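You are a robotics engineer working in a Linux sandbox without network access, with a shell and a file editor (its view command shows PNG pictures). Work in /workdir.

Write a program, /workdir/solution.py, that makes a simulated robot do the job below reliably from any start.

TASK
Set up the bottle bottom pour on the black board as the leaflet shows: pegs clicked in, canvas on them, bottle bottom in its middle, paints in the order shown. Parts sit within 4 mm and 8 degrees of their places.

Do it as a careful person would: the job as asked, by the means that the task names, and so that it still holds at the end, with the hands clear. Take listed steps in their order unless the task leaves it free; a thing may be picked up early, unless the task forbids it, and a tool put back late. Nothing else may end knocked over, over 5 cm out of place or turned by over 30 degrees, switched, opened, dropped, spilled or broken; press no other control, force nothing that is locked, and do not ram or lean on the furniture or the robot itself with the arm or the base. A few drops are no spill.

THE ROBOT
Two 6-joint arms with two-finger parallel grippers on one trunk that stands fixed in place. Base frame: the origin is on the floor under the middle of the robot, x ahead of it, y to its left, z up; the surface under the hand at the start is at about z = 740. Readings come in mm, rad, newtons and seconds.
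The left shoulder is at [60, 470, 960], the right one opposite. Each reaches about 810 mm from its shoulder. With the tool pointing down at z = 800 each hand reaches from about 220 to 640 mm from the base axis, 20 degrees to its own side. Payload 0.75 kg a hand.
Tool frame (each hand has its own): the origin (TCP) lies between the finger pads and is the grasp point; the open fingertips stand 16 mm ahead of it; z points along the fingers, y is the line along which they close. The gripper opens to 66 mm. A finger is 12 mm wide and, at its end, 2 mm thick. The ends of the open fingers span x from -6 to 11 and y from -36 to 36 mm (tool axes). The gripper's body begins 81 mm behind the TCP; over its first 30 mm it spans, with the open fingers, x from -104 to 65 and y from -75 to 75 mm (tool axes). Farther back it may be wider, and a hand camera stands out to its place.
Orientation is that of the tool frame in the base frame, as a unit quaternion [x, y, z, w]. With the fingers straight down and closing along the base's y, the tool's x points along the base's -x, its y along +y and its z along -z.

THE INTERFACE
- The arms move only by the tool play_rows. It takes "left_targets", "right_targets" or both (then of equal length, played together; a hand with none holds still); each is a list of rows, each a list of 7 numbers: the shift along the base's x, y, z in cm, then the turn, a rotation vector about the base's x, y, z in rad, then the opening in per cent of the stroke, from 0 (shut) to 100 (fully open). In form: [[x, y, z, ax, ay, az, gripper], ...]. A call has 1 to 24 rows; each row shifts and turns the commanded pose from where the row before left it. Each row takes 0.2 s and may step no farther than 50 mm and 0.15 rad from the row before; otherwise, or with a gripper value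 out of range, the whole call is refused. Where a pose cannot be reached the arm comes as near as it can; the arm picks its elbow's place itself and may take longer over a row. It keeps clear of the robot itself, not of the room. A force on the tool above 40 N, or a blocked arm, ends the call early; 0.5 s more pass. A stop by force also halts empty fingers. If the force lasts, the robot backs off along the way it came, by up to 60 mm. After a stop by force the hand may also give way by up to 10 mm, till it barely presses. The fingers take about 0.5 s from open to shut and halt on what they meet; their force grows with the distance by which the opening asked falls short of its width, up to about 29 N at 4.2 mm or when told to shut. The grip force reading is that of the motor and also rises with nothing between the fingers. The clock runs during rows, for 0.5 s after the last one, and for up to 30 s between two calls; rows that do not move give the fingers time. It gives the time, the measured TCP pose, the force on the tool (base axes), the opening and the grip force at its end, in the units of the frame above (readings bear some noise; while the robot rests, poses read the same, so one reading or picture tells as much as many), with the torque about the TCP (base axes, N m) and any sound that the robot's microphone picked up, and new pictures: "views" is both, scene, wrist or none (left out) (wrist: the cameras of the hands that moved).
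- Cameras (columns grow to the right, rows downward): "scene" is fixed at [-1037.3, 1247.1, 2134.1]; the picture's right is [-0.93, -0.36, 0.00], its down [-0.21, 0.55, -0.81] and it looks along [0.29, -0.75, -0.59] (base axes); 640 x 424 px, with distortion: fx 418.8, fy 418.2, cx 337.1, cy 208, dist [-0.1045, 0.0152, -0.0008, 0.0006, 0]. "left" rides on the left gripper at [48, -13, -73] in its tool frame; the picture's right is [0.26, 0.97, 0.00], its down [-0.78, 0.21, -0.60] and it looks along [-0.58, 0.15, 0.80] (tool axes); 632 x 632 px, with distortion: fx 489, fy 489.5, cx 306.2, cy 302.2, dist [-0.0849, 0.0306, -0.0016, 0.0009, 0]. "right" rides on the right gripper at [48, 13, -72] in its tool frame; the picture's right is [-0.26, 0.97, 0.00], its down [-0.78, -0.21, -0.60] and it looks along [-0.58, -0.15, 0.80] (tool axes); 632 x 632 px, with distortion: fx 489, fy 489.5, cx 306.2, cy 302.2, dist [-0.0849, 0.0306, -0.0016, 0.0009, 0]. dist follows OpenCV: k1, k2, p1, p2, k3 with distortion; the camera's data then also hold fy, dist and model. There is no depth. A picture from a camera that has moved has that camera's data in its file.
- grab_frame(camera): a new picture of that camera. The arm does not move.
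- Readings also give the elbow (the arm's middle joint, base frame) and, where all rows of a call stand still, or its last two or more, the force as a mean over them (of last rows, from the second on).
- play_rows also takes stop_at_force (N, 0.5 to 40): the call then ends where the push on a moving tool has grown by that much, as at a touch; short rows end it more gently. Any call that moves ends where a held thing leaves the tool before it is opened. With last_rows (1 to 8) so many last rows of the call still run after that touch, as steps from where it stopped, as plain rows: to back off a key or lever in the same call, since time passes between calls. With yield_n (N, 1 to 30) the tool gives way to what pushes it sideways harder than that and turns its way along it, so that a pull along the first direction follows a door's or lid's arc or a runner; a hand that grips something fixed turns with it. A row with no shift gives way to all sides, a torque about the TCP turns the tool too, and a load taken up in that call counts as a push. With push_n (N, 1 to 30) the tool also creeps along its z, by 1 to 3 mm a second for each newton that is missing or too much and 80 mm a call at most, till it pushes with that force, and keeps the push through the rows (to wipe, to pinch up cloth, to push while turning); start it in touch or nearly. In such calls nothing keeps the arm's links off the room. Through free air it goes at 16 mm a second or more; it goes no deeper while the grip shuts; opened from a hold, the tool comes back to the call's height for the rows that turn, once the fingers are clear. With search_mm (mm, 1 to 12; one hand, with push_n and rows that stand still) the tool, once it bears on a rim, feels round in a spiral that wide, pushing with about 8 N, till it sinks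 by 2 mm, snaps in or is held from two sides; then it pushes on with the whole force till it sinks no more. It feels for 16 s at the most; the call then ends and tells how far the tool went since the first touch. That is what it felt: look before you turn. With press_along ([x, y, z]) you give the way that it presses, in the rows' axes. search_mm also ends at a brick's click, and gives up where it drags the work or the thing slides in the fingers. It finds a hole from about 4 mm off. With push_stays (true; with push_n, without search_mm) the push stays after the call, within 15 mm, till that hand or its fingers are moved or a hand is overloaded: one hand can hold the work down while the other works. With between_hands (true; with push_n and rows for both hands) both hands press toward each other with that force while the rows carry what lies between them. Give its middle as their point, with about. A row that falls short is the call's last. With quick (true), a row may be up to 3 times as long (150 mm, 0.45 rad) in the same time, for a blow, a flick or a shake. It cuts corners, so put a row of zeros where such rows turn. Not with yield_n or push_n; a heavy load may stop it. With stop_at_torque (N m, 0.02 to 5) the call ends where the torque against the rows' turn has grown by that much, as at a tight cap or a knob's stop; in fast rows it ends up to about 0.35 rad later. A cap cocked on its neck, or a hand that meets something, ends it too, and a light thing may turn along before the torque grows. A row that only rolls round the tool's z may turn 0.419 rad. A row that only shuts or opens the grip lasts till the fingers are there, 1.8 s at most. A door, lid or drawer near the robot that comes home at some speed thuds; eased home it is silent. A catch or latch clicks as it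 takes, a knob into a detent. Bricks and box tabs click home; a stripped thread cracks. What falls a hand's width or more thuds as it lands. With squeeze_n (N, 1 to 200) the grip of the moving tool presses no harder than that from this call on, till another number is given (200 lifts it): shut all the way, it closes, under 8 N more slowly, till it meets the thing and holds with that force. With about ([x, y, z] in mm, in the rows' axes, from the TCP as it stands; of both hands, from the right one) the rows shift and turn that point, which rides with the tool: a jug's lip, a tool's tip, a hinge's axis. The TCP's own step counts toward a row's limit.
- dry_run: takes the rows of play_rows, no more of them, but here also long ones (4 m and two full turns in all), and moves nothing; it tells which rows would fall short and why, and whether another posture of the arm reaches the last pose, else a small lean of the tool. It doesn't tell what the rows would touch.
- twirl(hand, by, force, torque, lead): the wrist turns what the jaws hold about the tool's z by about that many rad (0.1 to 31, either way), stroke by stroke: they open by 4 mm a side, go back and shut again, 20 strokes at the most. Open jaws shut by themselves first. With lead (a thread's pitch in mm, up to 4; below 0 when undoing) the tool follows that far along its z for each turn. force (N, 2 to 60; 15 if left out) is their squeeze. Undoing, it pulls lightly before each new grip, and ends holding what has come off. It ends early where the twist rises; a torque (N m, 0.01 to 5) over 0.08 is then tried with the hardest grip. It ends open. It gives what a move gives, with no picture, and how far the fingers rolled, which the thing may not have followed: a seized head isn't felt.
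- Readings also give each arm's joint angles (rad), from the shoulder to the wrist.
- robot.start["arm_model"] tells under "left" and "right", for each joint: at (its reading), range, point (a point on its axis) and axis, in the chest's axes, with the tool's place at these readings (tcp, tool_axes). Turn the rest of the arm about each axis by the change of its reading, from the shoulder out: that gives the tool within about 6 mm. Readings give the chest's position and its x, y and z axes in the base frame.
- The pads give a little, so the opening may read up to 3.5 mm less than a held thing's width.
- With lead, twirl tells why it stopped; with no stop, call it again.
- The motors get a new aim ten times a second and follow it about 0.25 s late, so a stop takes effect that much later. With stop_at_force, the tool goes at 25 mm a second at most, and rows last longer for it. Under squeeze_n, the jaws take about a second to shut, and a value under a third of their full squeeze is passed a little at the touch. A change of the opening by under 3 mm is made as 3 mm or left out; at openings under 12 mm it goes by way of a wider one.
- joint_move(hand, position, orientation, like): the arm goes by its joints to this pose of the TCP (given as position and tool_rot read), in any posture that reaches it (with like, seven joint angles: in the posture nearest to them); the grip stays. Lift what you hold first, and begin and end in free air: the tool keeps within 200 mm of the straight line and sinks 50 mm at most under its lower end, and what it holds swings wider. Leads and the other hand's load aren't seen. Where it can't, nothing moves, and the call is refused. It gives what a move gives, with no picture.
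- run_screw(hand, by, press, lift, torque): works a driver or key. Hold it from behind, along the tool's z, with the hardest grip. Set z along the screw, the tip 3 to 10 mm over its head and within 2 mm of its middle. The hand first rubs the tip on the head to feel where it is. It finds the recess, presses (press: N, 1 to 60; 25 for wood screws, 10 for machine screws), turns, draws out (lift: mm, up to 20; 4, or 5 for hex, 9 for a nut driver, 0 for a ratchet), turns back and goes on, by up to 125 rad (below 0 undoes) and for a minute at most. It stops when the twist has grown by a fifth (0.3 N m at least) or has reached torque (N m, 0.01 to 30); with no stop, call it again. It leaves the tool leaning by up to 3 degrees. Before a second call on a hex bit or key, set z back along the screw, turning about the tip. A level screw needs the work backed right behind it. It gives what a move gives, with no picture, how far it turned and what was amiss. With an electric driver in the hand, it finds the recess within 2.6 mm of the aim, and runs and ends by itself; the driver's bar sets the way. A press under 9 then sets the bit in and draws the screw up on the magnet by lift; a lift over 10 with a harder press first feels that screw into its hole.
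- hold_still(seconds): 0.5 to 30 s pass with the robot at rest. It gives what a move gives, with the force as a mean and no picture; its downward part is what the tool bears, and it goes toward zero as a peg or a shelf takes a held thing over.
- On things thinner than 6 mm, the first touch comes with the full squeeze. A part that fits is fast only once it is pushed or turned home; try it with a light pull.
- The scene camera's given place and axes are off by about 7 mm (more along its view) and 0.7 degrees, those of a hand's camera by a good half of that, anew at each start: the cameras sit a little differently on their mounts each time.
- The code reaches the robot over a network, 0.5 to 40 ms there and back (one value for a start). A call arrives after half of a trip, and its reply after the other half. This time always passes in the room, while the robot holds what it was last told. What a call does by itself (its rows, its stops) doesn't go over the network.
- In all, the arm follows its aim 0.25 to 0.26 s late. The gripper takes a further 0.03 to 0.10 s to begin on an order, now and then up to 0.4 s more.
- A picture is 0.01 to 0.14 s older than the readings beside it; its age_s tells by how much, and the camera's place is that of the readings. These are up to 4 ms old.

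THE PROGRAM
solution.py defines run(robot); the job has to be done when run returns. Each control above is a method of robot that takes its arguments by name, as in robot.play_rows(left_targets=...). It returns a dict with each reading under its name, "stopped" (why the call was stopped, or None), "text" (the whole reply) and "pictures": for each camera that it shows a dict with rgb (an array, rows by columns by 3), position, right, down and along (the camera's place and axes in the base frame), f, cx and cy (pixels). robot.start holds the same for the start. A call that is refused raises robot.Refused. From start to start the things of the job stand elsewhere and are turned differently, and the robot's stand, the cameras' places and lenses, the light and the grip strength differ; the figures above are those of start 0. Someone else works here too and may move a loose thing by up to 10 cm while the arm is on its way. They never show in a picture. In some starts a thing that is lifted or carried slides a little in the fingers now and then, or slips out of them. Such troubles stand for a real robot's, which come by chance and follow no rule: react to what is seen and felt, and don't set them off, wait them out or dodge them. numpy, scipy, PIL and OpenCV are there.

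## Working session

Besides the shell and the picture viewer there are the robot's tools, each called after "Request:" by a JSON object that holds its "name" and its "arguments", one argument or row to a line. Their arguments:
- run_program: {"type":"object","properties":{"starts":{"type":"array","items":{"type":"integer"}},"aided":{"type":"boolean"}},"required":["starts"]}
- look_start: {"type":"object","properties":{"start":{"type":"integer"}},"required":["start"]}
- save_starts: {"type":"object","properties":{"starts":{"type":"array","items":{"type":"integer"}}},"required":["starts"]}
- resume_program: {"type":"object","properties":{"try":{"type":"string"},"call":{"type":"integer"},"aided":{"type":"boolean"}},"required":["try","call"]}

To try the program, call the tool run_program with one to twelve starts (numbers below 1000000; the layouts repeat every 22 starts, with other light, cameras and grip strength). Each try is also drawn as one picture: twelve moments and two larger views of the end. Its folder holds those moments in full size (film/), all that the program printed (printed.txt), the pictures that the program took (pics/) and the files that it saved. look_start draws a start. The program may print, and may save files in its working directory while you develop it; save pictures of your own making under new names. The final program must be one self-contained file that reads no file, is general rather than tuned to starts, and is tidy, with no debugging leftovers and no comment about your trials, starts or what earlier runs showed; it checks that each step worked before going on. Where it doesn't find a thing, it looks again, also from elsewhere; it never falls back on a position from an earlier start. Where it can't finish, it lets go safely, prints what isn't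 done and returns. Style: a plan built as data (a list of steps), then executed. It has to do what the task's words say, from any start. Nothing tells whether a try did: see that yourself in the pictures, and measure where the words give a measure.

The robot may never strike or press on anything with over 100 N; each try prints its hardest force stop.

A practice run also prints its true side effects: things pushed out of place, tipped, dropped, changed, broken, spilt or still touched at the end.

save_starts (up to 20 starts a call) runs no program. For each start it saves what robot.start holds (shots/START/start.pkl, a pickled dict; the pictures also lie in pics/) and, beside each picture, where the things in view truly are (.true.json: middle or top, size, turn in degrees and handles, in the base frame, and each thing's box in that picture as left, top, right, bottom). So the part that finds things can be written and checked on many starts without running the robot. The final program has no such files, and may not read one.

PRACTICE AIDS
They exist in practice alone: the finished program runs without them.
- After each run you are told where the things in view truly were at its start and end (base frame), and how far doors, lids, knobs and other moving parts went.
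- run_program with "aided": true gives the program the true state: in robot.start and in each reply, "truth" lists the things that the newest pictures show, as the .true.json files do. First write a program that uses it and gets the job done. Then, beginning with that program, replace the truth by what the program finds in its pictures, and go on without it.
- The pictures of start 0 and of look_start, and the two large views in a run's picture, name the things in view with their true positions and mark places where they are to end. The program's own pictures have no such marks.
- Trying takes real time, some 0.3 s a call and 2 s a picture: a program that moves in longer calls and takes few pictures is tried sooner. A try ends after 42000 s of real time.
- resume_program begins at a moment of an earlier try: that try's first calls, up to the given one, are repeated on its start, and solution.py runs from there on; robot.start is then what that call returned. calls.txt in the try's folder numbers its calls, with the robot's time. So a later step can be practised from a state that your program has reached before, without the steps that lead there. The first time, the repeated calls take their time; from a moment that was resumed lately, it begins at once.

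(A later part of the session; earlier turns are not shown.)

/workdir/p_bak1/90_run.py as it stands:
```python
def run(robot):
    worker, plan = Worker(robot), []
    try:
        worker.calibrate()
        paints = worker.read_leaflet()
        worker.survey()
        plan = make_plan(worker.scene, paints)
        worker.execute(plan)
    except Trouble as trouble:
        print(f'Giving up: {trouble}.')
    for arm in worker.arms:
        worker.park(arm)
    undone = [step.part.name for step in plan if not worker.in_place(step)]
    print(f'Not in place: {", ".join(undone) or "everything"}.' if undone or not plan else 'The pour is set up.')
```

View /workdir/v/a.png

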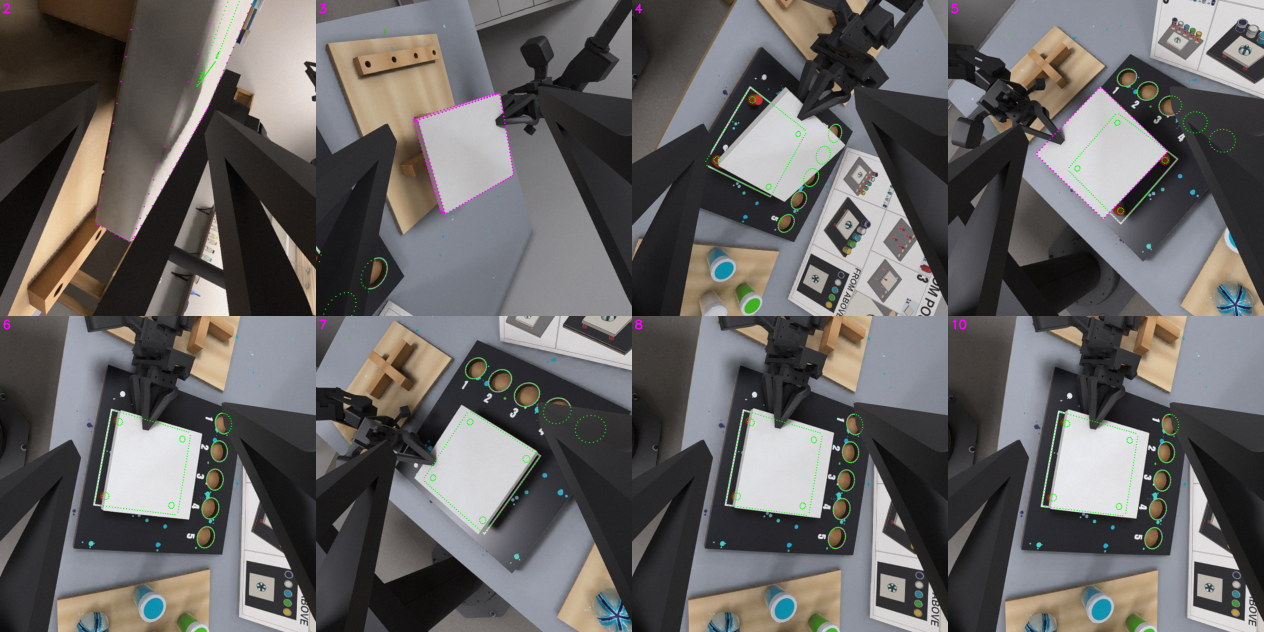

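```bash
cd /workdir && wc -l p/*.py && grep -n '.\{101,\}' p/*.py; cat p/85_worker.py
```

```text
   130 p/10_geometry.py
   103 p/20_body.py
   222 p/30_view.py
    51 p/40_board.py
   269 p/42_shapes.py
   311 p/50_arm.py
    57 p/60_calibrate.py
   492 p/70_parts.py
   200 p/80_lookout.py
   349 p/85_worker.py
    42 p/90_run.py
  2226 total
# ------------------------------------------------------------------------------ handling

@dataclass
class Step:
    """A part, its place in the frame of the board and the way in which it is seated there."""
    part: Part
    place: np.ndarray
    seat: callable
    slack: float = 0.0


class Worker(Lookout):
    """Takes parts, carries them and sets them down, and checks each of these by sight."""

    def __init__(self, robot):
        super().__init__(robot)
        self.carried = self.held = self.grip = self.way_out = self.attempt = None
        self.setbacks = 0

    # Taking and letting go.

    def withdraw(self):
        """Takes the hand back the way by which it came among the things."""
        if self.way_out:
            (arm, pose, opening), self.way_out = self.way_out, None
            if not self.held:
                arm.grip(opening)
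            elif arm.squeeze < self.carried.squeeze:
                arm.grip(0, self.carried.squeeze)
            arm.glide(pose, 6)

    def take(self, part, hold):
        """Picks a part up, making sure at each stage that it still is where it was."""
        arm, grips, self.attempt = hold.arm, hold.grips, hold
        self.go(arm, hold.hover)
        arm.grip(grips.opening)
        self.way_out = arm, arm.tool, grips.opening
        self.confirm(part, [arm.photograph()], hold.pose)
        for distance, tolerance in ((20, 2.0), (0, 1.3)):
            correction = part.pose @ inverse(hold.pose)
            arm.approach(shift(*hold.way * distance) @ correction @ hold.tool, tolerance)
            self.confirm(part, [arm.photograph()], part.pose)
        grip = inverse(hold.pose) @ hold.tool
        grip = grip @ shift(*carry(inverse(part.pose @ grip), arm.tool[:3, 3]) * [1, 0, 1])
        arm.grip(0, part.squeeze)
        part.lose(part.pose)
        if not -5 < arm.gap - grips.width < 4 + 8 * (part is self.scene.canvas):
            raise Trouble(f'the fingers missed the {part.name}')
        self.keep(arm, part, grips, part.hanging(grip))
        self.way_out, self.setbacks = (arm, correction @ arm.tool_at(hold.lifted), grips.opening), 0
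        self.withdraw()

    def keep(self, arm, part, grips, grip):
        self.carried, self.held, self.grip = part, (arm, part.keeping(grips, grip)), grip
        balls = part.shape.balls()
        arm.load = np.c_[carry(inverse(grip), balls[:, :3]), balls[:, 3]]

    def let_go(self):
        arm, grips = self.held
        self.carried.lose(arm.tool @ inverse(self.grip))
        self.held, arm.load = None, np.zeros((0, 4))
        arm.grip(grips.opening)

    def release(self, part, hold):
        """Opens the fingers, withdraws the hand and looks at where the part has come to rest."""
        arm = hold.arm
        self.let_go()
        self.way_out, self.attempt = (arm, shift(*hold.way * HOVER) @ arm.tool, arm.opening), None
        self.withdraw()
        part.pose, self.board_state = hold.pose, 'known'
        try:
            views = self.look_around(hold.pose[:3, 3], 200 + part.shape.radius, 2)
        finally:
            part.lose(hold.pose)
        self.confirm(part, views, self.board_shift(views, part, hold.pose) @ hold.pose)

    def board_shift(self, views, part, pose):
        """How the board has shifted, as the views show it past a part at some pose."""
        board, covers = self.scene.board, [part.shape.block(pose)]
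        if self.held and part is self.scene.canvas:
            covers += self.held[0].body()
        self.track_board(views, covers)
        return self.scene.board @ inverse(board)

    # Carrying.

    def inspect_grip(self, part):
        """Looks at how the part lies in the hand, and returns the views.

        The hand that holds the canvas sees it edge-on only, so the other hand looks at that.
        """
        arm, grips = self.held
        if arm.gap < grips.width - 8:
            self.let_go()
            raise Trouble(f'the {part.name} has slipped from the fingers')
        if part is self.scene.canvas:
            views = self.look_around((arm.tool @ inverse(self.grip))[:3, 3], 330, 2)
        else:
            views = [arm.photograph()]
        pivot, close = shift(PAD_X, 0, FINGERTIP - 6), [view.within(arm.tool) for view in views]
        poses = pivot @ turn(1, rad([0, -15, 15, -30, 30, -50, 50])) @ inverse(self.grip @ pivot)
        steady = part.fit(close, poses[0], [0.6, 0.5, 0.6, 0.02, 0.015, 0.02], (2, 1.2, 1))
        slid = [part.fit(close, pose, [4, 0.7, 4, 0.03, 0.25, 0.03], (7, 5, 3, 2, 1, 1))
                for pose in poses]
        fit = max([steady, *slid], key=lambda fit: fit.score - 0.1 * (fit is not steady)
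                  - 0.1 * norm(difference(fit.pose, steady.pose)[3:]))
        if fit.share > 0.5 and fit.hits > 12:
            self.keep(arm, part, grips, inverse(part.spun_like(fit.pose, poses[0])))
        return views

    def realign(self, part, hold):
        """Looks at the part in the hand and at the board, and corrects a hold for any shift."""
        grip, views = self.grip, self.inspect_grip(part)
        pose = self.board_shift(views, part, hold.arm.tool @ inverse(self.grip)) @ hold.pose
        tool = pose @ self.grip @ inverse(hold.pose @ grip) @ hold.tool
        change = difference(tool, hold.tool)
        if norm(change[:3]) > 5 or norm(change[3:]) > 0.1:
            raise Trouble(f'the {part.name} has slid in the fingers')
        hold.pose, hold.tool = pose, tool

    def bring(self, part, goal, pose):
        """Carries the part in the hand over a pose, or wherever is best on the way to its goal.

        Returns the hold that sets it down there.
        """
        self.inspect_grip(part)
        arm, grips = self.held
        holds = {} if pose is None else holds_with(self.scene, arm, part, pose, grips, True)
        hold = next(iter(holds.values()), None)
        if hold is None or hold.cost > 5.5:
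            _, hold = plan_move(self.scene, self.arms, part, goal, self.held, self.setbacks > 2)
        self.attempt = hold
        self.go(arm, hold.lifted)
        self.way_out = arm, arm.tool, grips.opening
        self.realign(part, hold)
        return hold

    # The ways to seat a part.

    def set_down(self, part, hold):
        hold.arm.approach(shift(z=18) @ hold.tool, 2.0)
        self.realign(part, hold)
        hold.arm.approach(shift(z=-0.7) @ hold.tool, 1.3)

    def set_aside(self, part, hold):
        """On open ground a part is down as soon as it bears on it."""
        if hold.arm.creep(shift(z=18) @ hold.tool):
            self.realign(part, hold)
            hold.arm.creep(shift(z=-1) @ hold.tool)

    def plug_in(self, part, hold):
        """Feels for the hole with the pin of a peg, then clicks it in."""
        arm = hold.arm
        arm.sounds = ''
        for offset in [0 * Z, 0 * Z, *circle(1.5, 5), *circle(3, 8)]:
            arm.approach(shift(*offset + 15 * Z) @ hold.tool, 2.0)
            self.realign(part, hold)
            arm.approach(shift(*offset + 13.5 * Z) @ hold.tool, 1.3)
            arm.glide(shift(*offset + 5 * Z) @ hold.tool, 3)
            reached = difference(arm.tool, hold.tool)[:3]
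            part.clicked = reached[2] < 9.2 and arm.click(shift(*reached[:2]) @ hold.tool)
            if part.clicked or difference(arm.tool, hold.tool)[2] < 8.3:
                return
        raise Trouble(f'the {part.name} does not find its hole')

    def press_home(self, part, goal):
        """Presses with the shut fingers on a peg that stands in its hole but has not clicked."""
        holds = [hold for arm in self.arms
                 for hold in holds_with(self.scene, arm, part, goal, part.thumb, True).values()]
        if not holds:
            raise Stuck(f'no hand can press the {part.name}')
        hold = min(holds, key=lambda hold: hold.cost)
        arm = hold.arm
        self.go(arm, hold.hover)
        arm.grip(0, part.squeeze)
        self.way_out = arm, arm.tool, 0
        arm.approach(shift(z=8) @ hold.tool, 1.3)
        arm.sounds = ''
        part.clicked = arm.click(hold.tool) or part.pressed
        part.pressed = True
        part.lose(goal)

    def lay_down(self, part, hold):
        """Sets the hanging edge of the canvas on the far pegs, lowers the edge that is held with a
        light grip, and slides the canvas until it is seen to lie in its place.
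        """
        arm = hold.arm
        pitch = math.asin(-hold.tool[2, 2])
        hinge = hold.pose @ shift(69.5, 0, CANVAS.bottom)
        tilted = hinge @ turn(1, pitch) @ inverse(hinge) @ hold.pose @ self.grip
        arm.approach(shift(z=10) @ tilted, 2.0)
        arm.approach(tilted, 2.0)
        arm.grip(0, 5)
        level = hold.tool
        arm.approach(level, 2.0)
        for _ in range(5):
            views = self.look_around(hold.pose[:3, 3], 330, 2)
            hold.pose = self.board_shift(views, part, hold.pose) @ hold.pose
            fit = part.fit(views, hold.pose, [8, 8, 0.5, 0.02, 0.02, 0.1], (12, 8, 5, 3, 2, 1.2))
            error = difference(fit.pose, hold.pose)
            if fit.share < 0.6 or norm(error[:2]) < 1.3 and abs(error[5]) < rad(3):
                break
            level = on_level(hold.pose, 0) @ inverse(on_level(fit.pose, 0)) @ make_pose(
                level[:3, :3], [*arm.tool[:2, 3], level[2, 3]])
            arm.approach(level, 2.0)

    # Making room.

    def push_canvas(self, push):
        arm, canvas = push.arm, self.scene.canvas
        self.go(arm, push.hover)
        arm.grip(0)
        self.way_out = arm, arm.tool, 0
        arm.approach(push.start, 2.0)
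        canvas.lose(push.result)
        arm.creep(push.end)
        self.way_out = arm, shift(*HOVER * Z - 10 * push.result[:3, 0]) @ arm.tool, 0
        self.withdraw()
        self.locate(canvas)

    def uncover(self, peg):
        """Slides the canvas along its stand, off a peg that may be hidden or hemmed in by it."""
        push = plan_push(self.scene, self.arms, peg)
        if push:
            self.push_canvas(push)

    def clear_canvas(self):
        """Takes the bottle bottom off the canvas, if it stands there."""
        scene, dome, canvas = self.scene, self.scene.dome, self.scene.canvas.pose
        if dome.pose is not None and CANVAS.block(canvas).distance(dome.pose[:3, 3]) < 20:
            for pose, _ in stopovers(scene, dome, self.arms):
                if norm((pose - canvas)[:3, 3]) > 180:
                    self.work_on(Step(dome, inverse(scene.board) @ pose, Worker.set_aside, 40))
                    return

    # Following the plan.

    def goal(self, step):
        """The place of a part. On the canvas it is halfway to where the canvas has its middle."""
        goal, canvas = self.scene.board @ step.place, self.scene.canvas.pose
        if step.part is self.scene.dome and canvas is not None and norm((canvas - goal)[:2, 3]) < 5:
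            goal[:2, 3] += (canvas - goal)[:2, 3] / 2
        return goal

    def in_place(self, step):
        return step.part.pose is not None and step.part.seated(self.goal(step), step.slack)

    def seek(self, part, stuck):
        """Finds a part if it is lost. A peg that has eluded one search may be under the canvas."""
        if self.scene.canvas.pose is None:
            self.locate(self.scene.canvas)
        if part.pose is None:
            if stuck and part in self.scene.pegs:
                self.uncover(part)
            self.locate(part)

    def advance(self, step):
        """Moves a part to its goal, or to a stop on the way there."""
        part, goal, pose = step.part, self.goal(step), None
        if not self.held:
            if part in self.scene.pegs and part.in_hole(goal):
                return self.press_home(part, goal)
            if part in self.scene.pegs and hindrance(self.scene, self.arms, part) > 12:
                self.uncover(part)
            if part is self.scene.canvas:
                self.clear_canvas()
            source, target = plan_move(self.scene, self.arms, part, goal)
            self.take(part, source)
            pose = target.pose
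        hold = self.bring(part, goal, pose)
        arrived = norm(hold.pose[:3, 3] - goal[:3, 3]) < 6
        (step.seat if arrived else Worker.set_aside)(self, part, hold)
        self.release(part, hold)

    def work_on(self, step):
        """Works on a step until it is done, or has been tried too often."""
        part, stuck = step.part, 0
        for _ in range(16):
            try:
                self.withdraw()
                if self.board_state == 'lost':
                    self.locate_board()
                if not self.held:
                    self.seek(part, stuck)
                if self.in_place(step):
                    return
                self.advance(step)
            except Trouble as trouble:
                report(trouble)
                if self.attempt:
                    self.attempt.arm.failures.append(self.attempt.tool)
                self.setbacks, self.attempt = self.setbacks + 1, None
                if isinstance(trouble, Stuck):
                    stuck += 1
                    self.start_afresh(part)
                if stuck > 3:
                    break
        raise Trouble(f'the {part.name} cannot be set in place')

    def start_afresh(self, part):
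        """Puts down what the hand holds, on open ground if it can, and forgets where it lies."""
        if self.held:
            arm, grips = self.held
            spots = self.scene.free_spots(part) if part.attitudes else np.zeros((0, 3))
            steps = (spots - carry(arm.tool, arm.load[:, :3]).mean(0)) * [1, 1, 0]
            options = arm.solve(shift(*steps.T) @ arm.tool, np.sign(arm.q[4]))
            with contextlib.suppress(Trouble):
                self.make_way(arm)
                above = arm.easiest(options, self.blocks(arm), 5)
                if above is not None:
                    self.go(arm, above)
                self.way_out = arm, arm.tool, grips.opening
                arm.creep(shift(z=TABLE - carry(arm.tool, arm.load[:, :3])[:, 2].min()) @ arm.tool)
            self.let_go()
        elif part.pose is not None:
            part.lose(part.pose)

    def review(self, plan):
        """Looks at the finished board; a part that is not seen in its place counts as lost."""
        views = self.look_around(self.scene.board[:3, 3], 360, 4)
        self.track_board(views)
        for step in plan:
            if step.part not in self.scene.pegs:
                self.confirm(step.part, views, step.part.pose)

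    def execute(self, plan):
        """Takes the steps in their order, and takes up again any that has come undone."""
        for _ in range(4):
            for step in plan:
                self.work_on(step)
                step.slack = 1.2
            try:
                self.review(plan)
            except Trouble as trouble:
                report(trouble)
            if self.board_state != 'lost' and all(map(self.in_place, plan)):
                return

    def retire(self):
        """Lets go of anything still held and takes both hands clear."""
        with contextlib.suppress(Trouble):
            if self.held:
                self.start_afresh(self.carried)
            self.withdraw()
        for arm in self.arms:
            with contextlib.suppress(Trouble):
                self.park(arm)
```

```bash
cd /workdir && cat p/90_run.py && cat build.sh res.sh ed.py && ls d runs | head -100
```

```text
# ------------------------------------------------------------------------------ the job

def make_plan(scene, paints):
    """The steps in their order: pegs, canvas, bottle bottom, then the paints."""
    return [*(Step(peg, shift(*hole + 6.5 * Z), Worker.plug_in)
              for peg, hole in zip(scene.pegs, HOLES)),
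            Step(scene.canvas, shift(*SQUARE_MIDDLE + 33 * Z), Worker.lay_down),
            Step(scene.dome, shift(*SQUARE_MIDDLE + 54.5 * Z), Worker.set_down),
            *(Step(scene.pots[paint], shift(*socket + 13.5 * Z), Worker.set_down)
              for paint, socket in zip(paints, SOCKETS))]


def report(trouble):
    print(f'Trying again: {trouble}.')


def persist(action):
    """Gives an action three tries."""
    for _ in range(2):
        try:
            return action()
        except Trouble as trouble:
            report(trouble)
    return action()


def run(robot):
    worker, plan = Worker(robot), []
    try:
        persist(worker.calibrate)
        paints = persist(worker.read_leaflet)
        persist(worker.survey)
        plan = make_plan(worker.scene, paints)
        worker.execute(plan)
    except Trouble as trouble:
        print(f'Giving up: {trouble}.')
    worker.retire()
    undone = [step.part.name for step in plan if not worker.in_place(step)]
    if plan and not undone:
        print('The pour is set up.')
    else:
        print(f'Not in place: {", ".join(undone) or "all parts"}.')
#!/bin/bash
# build.sh [dev files...]: solution.py = p/*.py + dev files
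cd /workdir; cat p/*.py > solution.py; for f in "$@"; do cat d/$f.py >> solution.py; done; python -m py_compile solution.py && wc -l solution.py
#!/bin/bash
# res.sh RUN STATE dev...: solution.py that restores a checkpoint
cd /workdir; r=$1; s=$2; shift 2; ./build.sh log "$@" >/dev/null
python - <<PY
import base64,pickle
b=open('runs/$r/state_$s.pkl','rb').read()
open('solution.py','a').write("\nSTATE = pickle.loads(base64.b64decode(%r))\n"%base64.b64encode(b))
print('call',pickle.loads(b)['n'])
PY
def sub(f,a,b,c=1):
    import glob
    f=glob.glob('/workdir/p/%s*.py'%f)[0] if len(f)==2 else f
    s=open(f).read(); assert a in s,(f,a); open(f,'w').write(s.replace(a,b,c))
def cut(f,a,b,new):
    import glob
    f=glob.glob('/workdir/p/%s*.py'%f)[0] if len(f)==2 else f
    s=open(f).read(); i=s.index(a); j=s.index(b,i+1) if b else len(s); open(f,'w').write(s[:i]+new+s[j:])
d:
bigcal.py
body.py
e1.py
e2.py
full.py
log.py
setup.py
survey.py
trace.py

runs:
002_start1
004_start0
005_start0
006_start0
006_start12
006_start16
007_start0
008_start12
009_start0
010_start0
011_start23
011_start24
011_start25
011_start26
011_start27
011_start28
011_start29
011_start30
011_start31
011_start32
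011_start33
012_start34
012_start35
012_start36
012_start37
012_start38
012_start39
012_start40
012_start41
012_start42
012_start43
013_start33
013_start34
013_start43
014_start34
014_start43
015_start0
015_start2
016_start0
017_start0
018_start0
019_start0
020_start0
021_start0
022_start0
023_start0
024_start0
025_start0
026_start0
027_start0
028_start0
029_start0
030_start0
031_start0
032_start45
032_start46
032_start47
032_start48
033_start46
034_start46
035_start49
035_start50
035_start51
035_start52
035_start53
035_start54
035_start55
035_start56
035_start57
035_start58
035_start59
035_start60
036_start61
036_start62
036_start63
036_start64
036_start65
036_start66
036_start67
036_start68
036_start69
036_start70
036_start75
036_start80
037_start64
038_start71
038_start72
038_start73
```

```bash
cd /workdir && cat p/10_geometry.py p/20_body.py p/30_view.py p/40_board.py
```

```text
"""Sets up the bottle bottom pour: pegs, canvas, bottle bottom and paints on the black board.

The arms first calibrate themselves on the markings of the board. Every part is then found by
fitting its outline to pictures of the hand cameras, brought to its place and looked at again.
Lengths are in mm, angles in rad; a pose is a 4 x 4 matrix in the calibrated base frame.
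"""
import contextlib
import copy
import functools
import itertools
import math
from dataclasses import dataclass

import cv2
import numpy as np
from scipy.optimize import least_squares
from scipy.spatial import ConvexHull
from scipy.spatial.transform import Rotation


class Trouble(Exception):
    """Something did not go as planned; the step looks again and has another go."""


class Stuck(Trouble):
    """A part cannot be seen or got at, as things lie."""


# ------------------------------------------------------------------------------ geometry

X, Y, Z = np.eye(3)
rad = np.radians


def turn(axis, angle):
    """Pose turned about axis 0, 1 or 2. An array of angles gives an array of poses."""
    angle = np.asarray(angle, float)
    i, j = (axis + 1) % 3, (axis + 2) % 3
    pose = np.zeros(angle.shape + (4, 4))
    pose[..., axis, axis] = pose[..., 3, 3] = 1
    pose[..., i, i] = pose[..., j, j] = np.cos(angle)
    pose[..., j, i] = np.sin(angle)
    pose[..., i, j] = -np.sin(angle)
    return pose


def shift(x=0.0, y=0.0, z=0.0):
    """Pose shifted by x, y, z. Arrays give an array of poses."""
    offset = np.stack(np.broadcast_arrays(x, y, z), -1)
    pose = np.zeros(offset.shape[:-1] + (4, 4)) + np.eye(4)
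    pose[..., :3, 3] = offset
    return pose


def make_pose(rotation, position):
    pose = shift(*position)
    pose[:3, :3] = rotation
    return pose


def twist(vector):
    """Pose from a shift and a rotation vector."""
    return make_pose(Rotation.from_rotvec(vector[3:]).as_matrix(), vector[:3])


def difference(a, b):
    """Shift and rotation vector, in base axes, that take pose b to pose a."""
    rotation = Rotation.from_matrix(a[:3, :3] @ b[:3, :3].T)
    return np.r_[a[:3, 3] - b[:3, 3], rotation.as_rotvec()]


def displaced(pose, step):
    """The pose shifted and turned about its own origin, in base axes."""
    return make_pose(twist(step)[:3, :3] @ pose[:3, :3], pose[:3, 3] + step[:3])


def inverse(pose):
    return np.linalg.inv(pose)


def carry(pose, points):
    """Points given in the frame of a pose (or of many poses), in the frame outside it."""
    return np.asarray(points, float) @ np.swapaxes(pose[..., :3, :3], -1, -2) + (
        pose[..., None, :3, 3] if pose.ndim > 2 else pose[:3, 3])


def norm(vector):
    return np.linalg.norm(vector, axis=-1)


def unit(vector):
    return vector / np.maximum(norm(vector), 1e-9)[..., None]


def wrap(angle, period=2 * math.pi):
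    return (angle + period / 2) % period - period / 2


def heading(vector):
    return math.atan2(vector[1], vector[0])


def lean(pose):
    """Angle between the z axis of a pose and the vertical."""
    return math.acos(np.clip(pose[2, 2], -1, 1))


def on_level(pose, z):
    """The pose, set upright at a height."""
    return shift(*pose[:2, 3], z) @ turn(2, heading(pose[:, 0]))


def grid(*axes):
    """All combinations of the values on the axes, as one flat array per axis."""
    return [axis.ravel() for axis in np.meshgrid(*axes, indexing='ij')]


def circle(radius, count, z=0.0):
    angles = np.arange(count) * 2 * math.pi / count
    return np.stack([radius * np.cos(angles), radius * np.sin(angles), np.full(count, z)], 1)


DOWNWARD = turn(1, math.pi)


def pointing(azimuth, tilt, roll=0.0):
    """Orientation with z down, tilted toward an azimuth and then rolled about z."""
    return turn(2, azimuth) @ turn(1, -np.asarray(tilt)) @ DOWNWARD @ turn(2, roll)


# ------------------------------------------------------------------------------ the robot's body

SHOULDERS = {'left': (60, 470, 960), 'right': (60, -470, 960)}
SIDES = {'left': 1, 'right': -1}
JOINT_SLOTS = [0, 1, 3, 4, 5, 6]
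JOINT_SIGNS = {'left': np.array([-1, 1, 1, -1, 1, -1]), 'right': np.ones(6)}
JOINT_RANGES = np.array([[-3.054, -1.815, 0.035, -3.054, -1.832, -3.054],
                         [3.054, 1.221, 3.106, 3.054, 2.199, 3.054]])
JOINT_AXES = [2, 1, 1, 2, 1, 2]
ELBOW_OFFSET, LINK, HAND = 60.0, 300.0, 199.7
STROKE = 66.0
FINGERTIP = 16.0


def joint_frames(q):
    """Frames of the six joints and of the tool, seen from the shoulder."""
    links = [shift(), shift(ELBOW_OFFSET, 0, LINK), shift(z=LINK), shift(), shift(), shift(z=HAND)]
    frames, pose = [], np.eye(4)
    for j, (axis, link) in enumerate(zip(JOINT_AXES, links)):
        pose = pose @ turn(axis, q[..., j])
        frames.append(pose)
        pose = pose @ link
    return frames + [pose]


def jacobian(q):
    """How the tool shifts and turns with each joint."""
    *frames, tool = joint_frames(q)
    axes = np.stack([frame[..., :3, axis] for frame, axis in zip(frames, JOINT_AXES)], -2)
    levers = np.stack([(tool - frame)[..., :3, 3] for frame in frames], -2)
    return np.swapaxes(np.concatenate([np.cross(axes, levers), axes], -1), -1, -2)


def joint_angles(tool, bend):
    """Angles for tool poses seen from the shoulder, with the wrist bent to side +1 or -1."""
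    wrist = tool[..., :3, 3] - HAND * tool[..., :3, 2]
    upper, kink = math.hypot(ELBOW_OFFSET, LINK), math.atan2(ELBOW_OFFSET, LINK)
    cosine = (norm(wrist) ** 2 - upper ** 2 - LINK ** 2) / (2 * upper * LINK)
    elbow = np.arccos(np.where(abs(cosine) < 1, cosine, np.nan))
    waist = np.arctan2(wrist[..., 1], wrist[..., 0])
    shoulder = (np.arctan2(norm(wrist[..., :2]), wrist[..., 2]) - kink
                - np.arctan2(LINK * np.sin(elbow), upper + LINK * np.cos(elbow)))
    m = np.swapaxes(turn(2, waist) @ turn(1, shoulder + elbow + kink), -1, -2) @ tool
    return np.stack([waist, shoulder, elbow + kink,
                     np.arctan2(bend * m[..., 1, 2], bend * m[..., 0, 2]),
                     bend * np.arccos(np.clip(m[..., 2, 2], -1, 1)),
                     np.arctan2(bend * m[..., 2, 1], -bend * m[..., 2, 0])], -1)


# Sections of a finger: z, least and greatest x, and y of its two faces beyond half the gap.
FINGER = np.array([[16, -2, 8, 0, 2.5], [8, -5, 10, 0.7, 6], [0, -7.5, 11.5, 1.5, 9],
                   [-10, -11, 13.5, 2.5, 13.5], [-20, -14.5, 15.5, 3, 17.5],
                   [-30, -18, 17.5, 4, 22], [-40, -21, 20, 5, 26], [-54, -25, 25, 5, 32],
                   [-70, -22, 22, 4, 33]])
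# The rest of the hand as balls: x, y, z and radius.
PALM = np.array([(x, y, -91, 16) for x in (-9, 9) for y in range(-63, 64, 18)]
                + [(x, y, z, 16) for x, z in ((-94, -106), (-102, -123), (-76, -132), (-66, -116))
                   for y in (-12, 12)]
                + [(55, y, -82, 13) for y in (-13, 13)]
                + [(34, 0, -92, 14), (-45, 0, -125, 22), (0, 0, -125, 38), (0, 0, -160, 48),
                   (0, 0, -200, 42)], float)


def finger_corners(gap, side):
    return np.array([(x, side * (gap / 2 + y), z) for z, x0, x1, y0, y1 in FINGER
                     for x in (x0, (x0 + x1) / 2, x1) for y in (y0, y1)])


def hand_balls(gap):
    """The hand at a finger gap as balls; far from the tips they are given a little extra room."""
    corners = np.vstack([finger_corners(gap, 1), finger_corners(gap, -1)])
    return np.vstack([np.c_[corners, np.clip((8 - corners[:, 2]) / 20, 0, 3)], PALM])


@dataclass
class Block:
    """An obstacle: a box, or a cylinder about z, centred on a pose."""
    pose: np.ndarray
    half: tuple
    round: bool = False

    def distance(self, points):
        local = abs((points - self.pose[:3, 3]) @ self.pose[:3, :3])
        if self.round:
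            outside = [np.hypot(local[..., 0], local[..., 1]) - self.half[0]]
        else:
            outside = [local[..., 0] - self.half[0], local[..., 1] - self.half[1]]
        outside = np.array(outside + [local[..., 2] - self.half[2]])
        return np.sqrt((np.maximum(outside, 0) ** 2).sum(0)) + np.minimum(outside.max(0), 0)


def clearance(points, radii, blocks):
    """Least distance from each set of balls (sets by balls by 3) to the blocks."""
    least = np.full(len(points), 200.0)
    middles = points.mean(1)
    spreads = (norm(points - middles[:, None]) + radii).max(1)
    for block in blocks:
        near = block.distance(middles) - spreads < least
        if near.any():
            least[near] = np.minimum(least[near], (block.distance(points[near]) - radii).min(1))
    return least


# ------------------------------------------------------------------------------ pictures

def nominal_mount(hand):
    """Pose of a hand's camera (x right, y down, z ahead) in the tool frame, as designed."""
    side = SIDES[hand]
    return (shift(48.2, -12.7 * side, -72) @ turn(2, rad(165.15) * side) @ turn(1, rad(36.64))
            @ turn(2, rad(-90)))


def sample(image, pixels):
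    """Values of a float image at pixel places; NaN outside of it."""
    flat = np.nan_to_num(pixels, nan=-9).reshape(-1, 2).astype(np.float32)
    padded = np.vstack([flat, np.zeros((-len(flat) % 1024 or 1024, 2), np.float32)])
    values = cv2.remap(image, padded.reshape(-1, 1024, 2), None, cv2.INTER_LINEAR,
                       borderMode=cv2.BORDER_CONSTANT, borderValue=(np.nan,) * 4)
    tail = image.shape[2:]
    return values.reshape(-1, *tail)[:len(flat)].reshape(pixels.shape[:-1] + tail)


class View:
    """A picture of a hand camera with the pose that it was taken from."""

    def __init__(self, picture, tool, mount, gap):
        self.rgb = np.asarray(picture['rgb'], np.uint8)
        self.lens = np.array([[picture['f'], 0, picture['cx']],
                              [0, picture.get('fy', picture['f']), picture['cy']], [0, 0, 1]])
        self.distortion = np.array(picture.get('dist', np.zeros(5)), float)
        self.pose, self.layers = tool @ mount, {}
        hidden = np.zeros(self.rgb.shape[:2], np.uint8)
        for side in (1, -1):
            corners = self.project(carry(tool, finger_corners(gap, side)[:48]), clip=False)
            cv2.fillConvexPoly(hidden, cv2.convexHull(corners.round().astype(np.int32)), 1)
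        self.fingers = cv2.dilate(hidden, np.ones((7, 7), np.uint8)) > 0

    @property
    def eye(self):
        return self.pose[:3, 3]

    def within(self, frame):
        """The same view, placed in another frame."""
        view = copy.copy(self)
        view.pose = inverse(frame) @ self.pose
        return view

    def project(self, points, clip=True):
        """Pixel places of points; NaN for those far outside the field of view."""
        local = (np.asarray(points, float) - self.eye) @ self.pose[:3, :3]
        depth = np.maximum(local[..., 2], 1e-3)
        x, y = local[..., 0] / depth, local[..., 1] / depth
        k1, k2, p1, p2 = self.distortion[:4]
        square = np.minimum(x * x + y * y, 1.4)
        radial = 1 + k1 * square + k2 * square ** 2
        bent = np.stack([x * radial + 2 * p1 * x * y + p2 * (square + 2 * x * x),
                         y * radial + p1 * (square + 2 * y * y) + 2 * p2 * x * y], -1)
        pixels = bent * self.lens[[0, 1], [0, 1]] + self.lens[:2, 2]
        return np.where((square < 1.4)[..., None], pixels, np.nan) if clip else pixels

    def layer(self, paint):
        """The float image paint(rgb), with NaN where the fingers hide the scene."""
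        if paint not in self.layers:
            image = np.array(paint(self.rgb.astype(np.float32)), np.float32)
            image[self.fingers] = np.nan
            self.layers[paint] = image
        return self.layers[paint]

    def read(self, paint, points):
        return sample(self.layer(paint), self.project(points))


def paleness(rgb):
    return rgb.min(2)


def level_grid(centre, reach, step):
    """Points of a square, level grid: rows run along y, columns along x."""
    ticks = np.arange(-reach, reach + step / 2, step)
    x, y = np.meshgrid(ticks, ticks)
    return np.stack([x, y, 0 * x], -1) + centre


# ------------------------------------------------------------------------------ fitting outlines

@dataclass
class Outline:
    """Points on the contours of a thing, in its frame, with the directions across them.

    A width above 0 marks a bright line of that width; 0 an edge with the thing on the inner side.
    """
    points: np.ndarray
    across: np.ndarray
    along: np.ndarray
    width: np.ndarray

    def __add__(self, other):
        return Outline(*(np.concatenate(pair) for pair in zip(vars(self).values(),
                                                              vars(other).values())))

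    def __getitem__(self, index):
        return Outline(*(part[index] for part in vars(self).values()))

    def at(self, pose):
        rotation = pose[:3, :3].T
        return Outline(carry(pose, self.points), self.across @ rotation, self.along @ rotation,
                       self.width)


def ring(radius, count, z=0.0, width=0.0):
    outward = circle(1, count)
    return Outline(circle(radius, count, z), outward, np.cross(Z, outward), np.full(count, width))


def rectangle(half_x, half_y, count, width=0.0):
    spread = np.linspace(-0.93, 0.93, count)[:, None]
    sides = []
    for outward, along, out, half in ((X, Y, half_x, half_y), (Y, X, half_y, half_x)):
        for sign in (1, -1):
            sides.append(Outline(sign * out * outward + spread * half * along,
                                 np.tile(sign * outward, (count, 1)), np.tile(along, (count, 1)),
                                 np.full(count, width)))
    return sum(sides[1:], sides[0])


def image_normals(view, outline):
    """Pixels of an outline, its outward normals in the picture, and pixels per mm across it."""
    pixels = view.project(outline.points)
    normals = unit(view.project(outline.points + 0.1 * outline.along) - pixels)[:, ::-1] * [1, -1]
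    scale = ((view.project(outline.points + 0.1 * outline.across) - pixels) * normals).sum(1) * 10
    return pixels, normals * np.where(scale < 0, -1, 1)[:, None], abs(scale)


def snap(view, outline, paint, span, contrast):
    """Seeks each point of an outline across it, up to span mm away, in a layer of the view.

    Returns the indices of the points found, their pixels, the normals there, and how many of the
    points were in sight.
    """
    pixels, normals, scale = image_normals(view, outline)
    reach = np.clip(span * view.lens[0, 0] / norm(outline.points - view.eye), 2.0, 45.0)
    flank = np.clip(np.nan_to_num(outline.width * scale) / 2 + 2, 2, 16)
    edge = outline.width == 0
    flank = np.round(np.where(edge, 1.5, flank) * 2).astype(int)
    half, pad = int(2 * reach.max()) + 3, flank.max()
    steps = np.arange(-half - pad, half + pad + 1) / 2
    profiles = sample(view.layer(paint), pixels[:, None] + steps[:, None] * normals[:, None])
    rows, columns = np.arange(len(pixels))[:, None], np.arange(pad, pad + 2 * half + 1)
    inner = profiles[rows, columns - flank[:, None]]
    outer = profiles[rows, columns + flank[:, None]]
    if profiles.ndim == 3:
        response = norm(inner - outer)
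    else:
        response = np.where(edge[:, None], inner - outer,
                            profiles[rows, columns] - np.maximum(inner, outer))
    offsets = steps[columns]
    in_sight = np.isfinite(response[:, half])
    response = np.nan_to_num(response)
    weighted = response * np.clip(1 - 0.6 * (offsets / reach[:, None]) ** 2, 0, None)
    best = np.where(abs(offsets) <= reach[:, None], weighted, 0).argmax(1)
    peak = response[rows[:, 0], best]
    around = abs(np.arange(len(offsets)) - best[:, None]) <= flank[:, None] + 1
    weights = np.clip(response - peak[:, None] / 2, 0, None) * around
    found = np.flatnonzero(in_sight & (peak > contrast))
    shifts = (weights[found] @ offsets) / weights[found].sum(1)
    return found, pixels[found] + shifts[:, None] * normals[found], normals[found], in_sight.sum()


@dataclass
class Fit:
    """The pose that fits best, and how many outline points in sight agree with it."""
    pose: np.ndarray
    hits: int
    in_sight: int
    points: np.ndarray

    @property
    def share(self):
        return self.hits / max(self.in_sight, 1)

    @property
    def score(self):
        return self.hits / (self.in_sight + 15)


def fit_outline(views, outline_for, pose, freedom, spans, paint, contrast, floor=-math.inf):
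    """Moves a pose until the outline lies on what the views show.

    outline_for(eye) gives the outline as seen from a place in the thing's frame. freedom holds
    how far the pose may be expected to shift and turn, in base axes. Nothing shows below floor.
    """
    start, freedom = pose, np.array(freedom, float)
    for span in spans:
        matches, in_sight = [], 0
        for view in views:
            outline = outline_for(carry(inverse(pose), view.eye))
            outline = outline[carry(pose, outline.points)[:, 2] > floor]
            if not len(outline.points):
                continue
            found, pixels, normals, count = snap(view, outline.at(pose), paint, span, contrast)
            in_sight += count
            if len(found):
                matches.append((view, outline.points[found], pixels, normals))
        if not matches:
            return Fit(start, 0, in_sight, np.zeros((0, 3)))
        for _ in range(4):
            rows, misses, tolerances = [], [], []
            for view, points, pixels, normals in matches:
                points = carry(pose, points)
                here = view.project(points, clip=False)
                slope = np.stack([((view.project(points + 0.1 * axis, clip=False) - here)
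                                   * normals).sum(1) * 10 for axis in np.eye(3)], 1)
                rows.append(np.c_[slope, np.cross(points - pose[:3, 3], slope)] * freedom)
                misses.append(((pixels - here) * normals).sum(1))
                tolerances.append(np.maximum(norm(slope) * span / 3, 0.6))
            rows, misses, tolerances = map(np.concatenate, (rows, misses, tolerances))
            weights = 1 / (tolerances ** 2 + misses ** 2)
            information = rows.T @ (rows * weights[:, None]) + np.eye(6)
            pull = rows.T @ (weights * misses) - difference(pose, start) / np.maximum(freedom, 1e-6)
            pose = displaced(pose, np.linalg.solve(information, pull) * freedom)
    agree = abs(misses) < np.maximum(tolerances * 1.5, 1.2)
    points = np.concatenate([match[1] for match in matches])[agree]
    return Fit(pose, int(agree.sum()), int(in_sight), points)


# ------------------------------------------------------------------------------ the black board

TABLE = 740.0
BOARD_TOP, BOARD_HALF = 761.0, 150.0
SQUARE_MIDDLE = np.array([0, -50.0, 0])
HOLES = [SQUARE_MIDDLE + (62 * u, 62 * v, 0) for v in (1, -1) for u in (1, -1)]
SOCKETS = [np.array([58.0 * k, 102, 0]) for k in range(-2, 3)]
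MARKINGS = sum([ring(5.7, 12, width=1.5).at(shift(*hole)) for hole in HOLES]
               + [ring(21.1, 24, width=1.5).at(shift(*socket)) for socket in SOCKETS],
               rectangle(78.1, 78.1, 30, width=2.5).at(shift(*SQUARE_MIDDLE)))


def seek_markings(view, guess, yaws):
    """Coarse pose of the board: its white lines are matched in a top view of the picture."""
    step, reach, size = 2.0, 360, 200
    plan = view.read(paleness, level_grid([*guess[:2, 3], BOARD_TOP], reach, step))
    known = np.isfinite(plan)
    lines = cv2.morphologyEx(np.where(known, plan, 255), cv2.MORPH_TOPHAT, np.ones((5, 5)))
    lines = np.clip(lines - 6, 0, 30) * cv2.erode(known.astype(np.uint8), np.ones((5, 5)))
    lines = cv2.GaussianBlur(lines, (0, 0), 1.2)
    lines -= cv2.GaussianBlur(lines, (0, 0), 5)
    best = (-math.inf,)
    for scale, yaw in itertools.product((0.93, 0.965, 1, 1.035, 1.07), yaws):
        stencil = np.zeros((size, size), np.float32)
        dots = np.round(carry(turn(2, yaw), MARKINGS.points) * scale / step + size / 2).astype(int)
        stencil[dots[:, 1], dots[:, 0]] = 1
        _, score, _, corner = cv2.minMaxLoc(cv2.matchTemplate(lines, stencil, cv2.TM_CCORR))
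        best = max(best, (score, scale, yaw, corner))
    _, scale, yaw, corner = best
    seen = np.r_[guess[:2, 3] + (np.array(corner) + size / 2) * step - reach, BOARD_TOP]
    return shift(*(view.eye + (seen - view.eye) / scale)) @ turn(2, yaw)


def fit_markings(views, guess, freedom, spans, covers):
    """Fits the board's pose to those of its markings that no block of covers hides."""
    def uncovered(eye):
        shares = np.linspace(0.005, 0.95, 60)[:, None]
        rays = MARKINGS.points[:, None] * (1 - shares) + eye * shares
        return MARKINGS[clearance(carry(guess, rays), 0, covers) > 2]

    return fit_outline(views, uncovered, guess, freedom, spans, paleness, 12)


def board_as_seen(view, guess, yaw_doubt):
    """The pose at which one view sees the board, free in all six ways, or None."""
    yaws = heading(guess[:, 0]) + np.arange(-yaw_doubt, yaw_doubt + 0.01, rad(2.5))
    fit = fit_markings([view], seek_markings(view, guess, yaws), [30] * 3 + [0.2] * 3,
                       (7, 5, 3, 1.5, 1.5), [])
    return fit if fit.hits > 110 and fit.share > 0.7 else None
```

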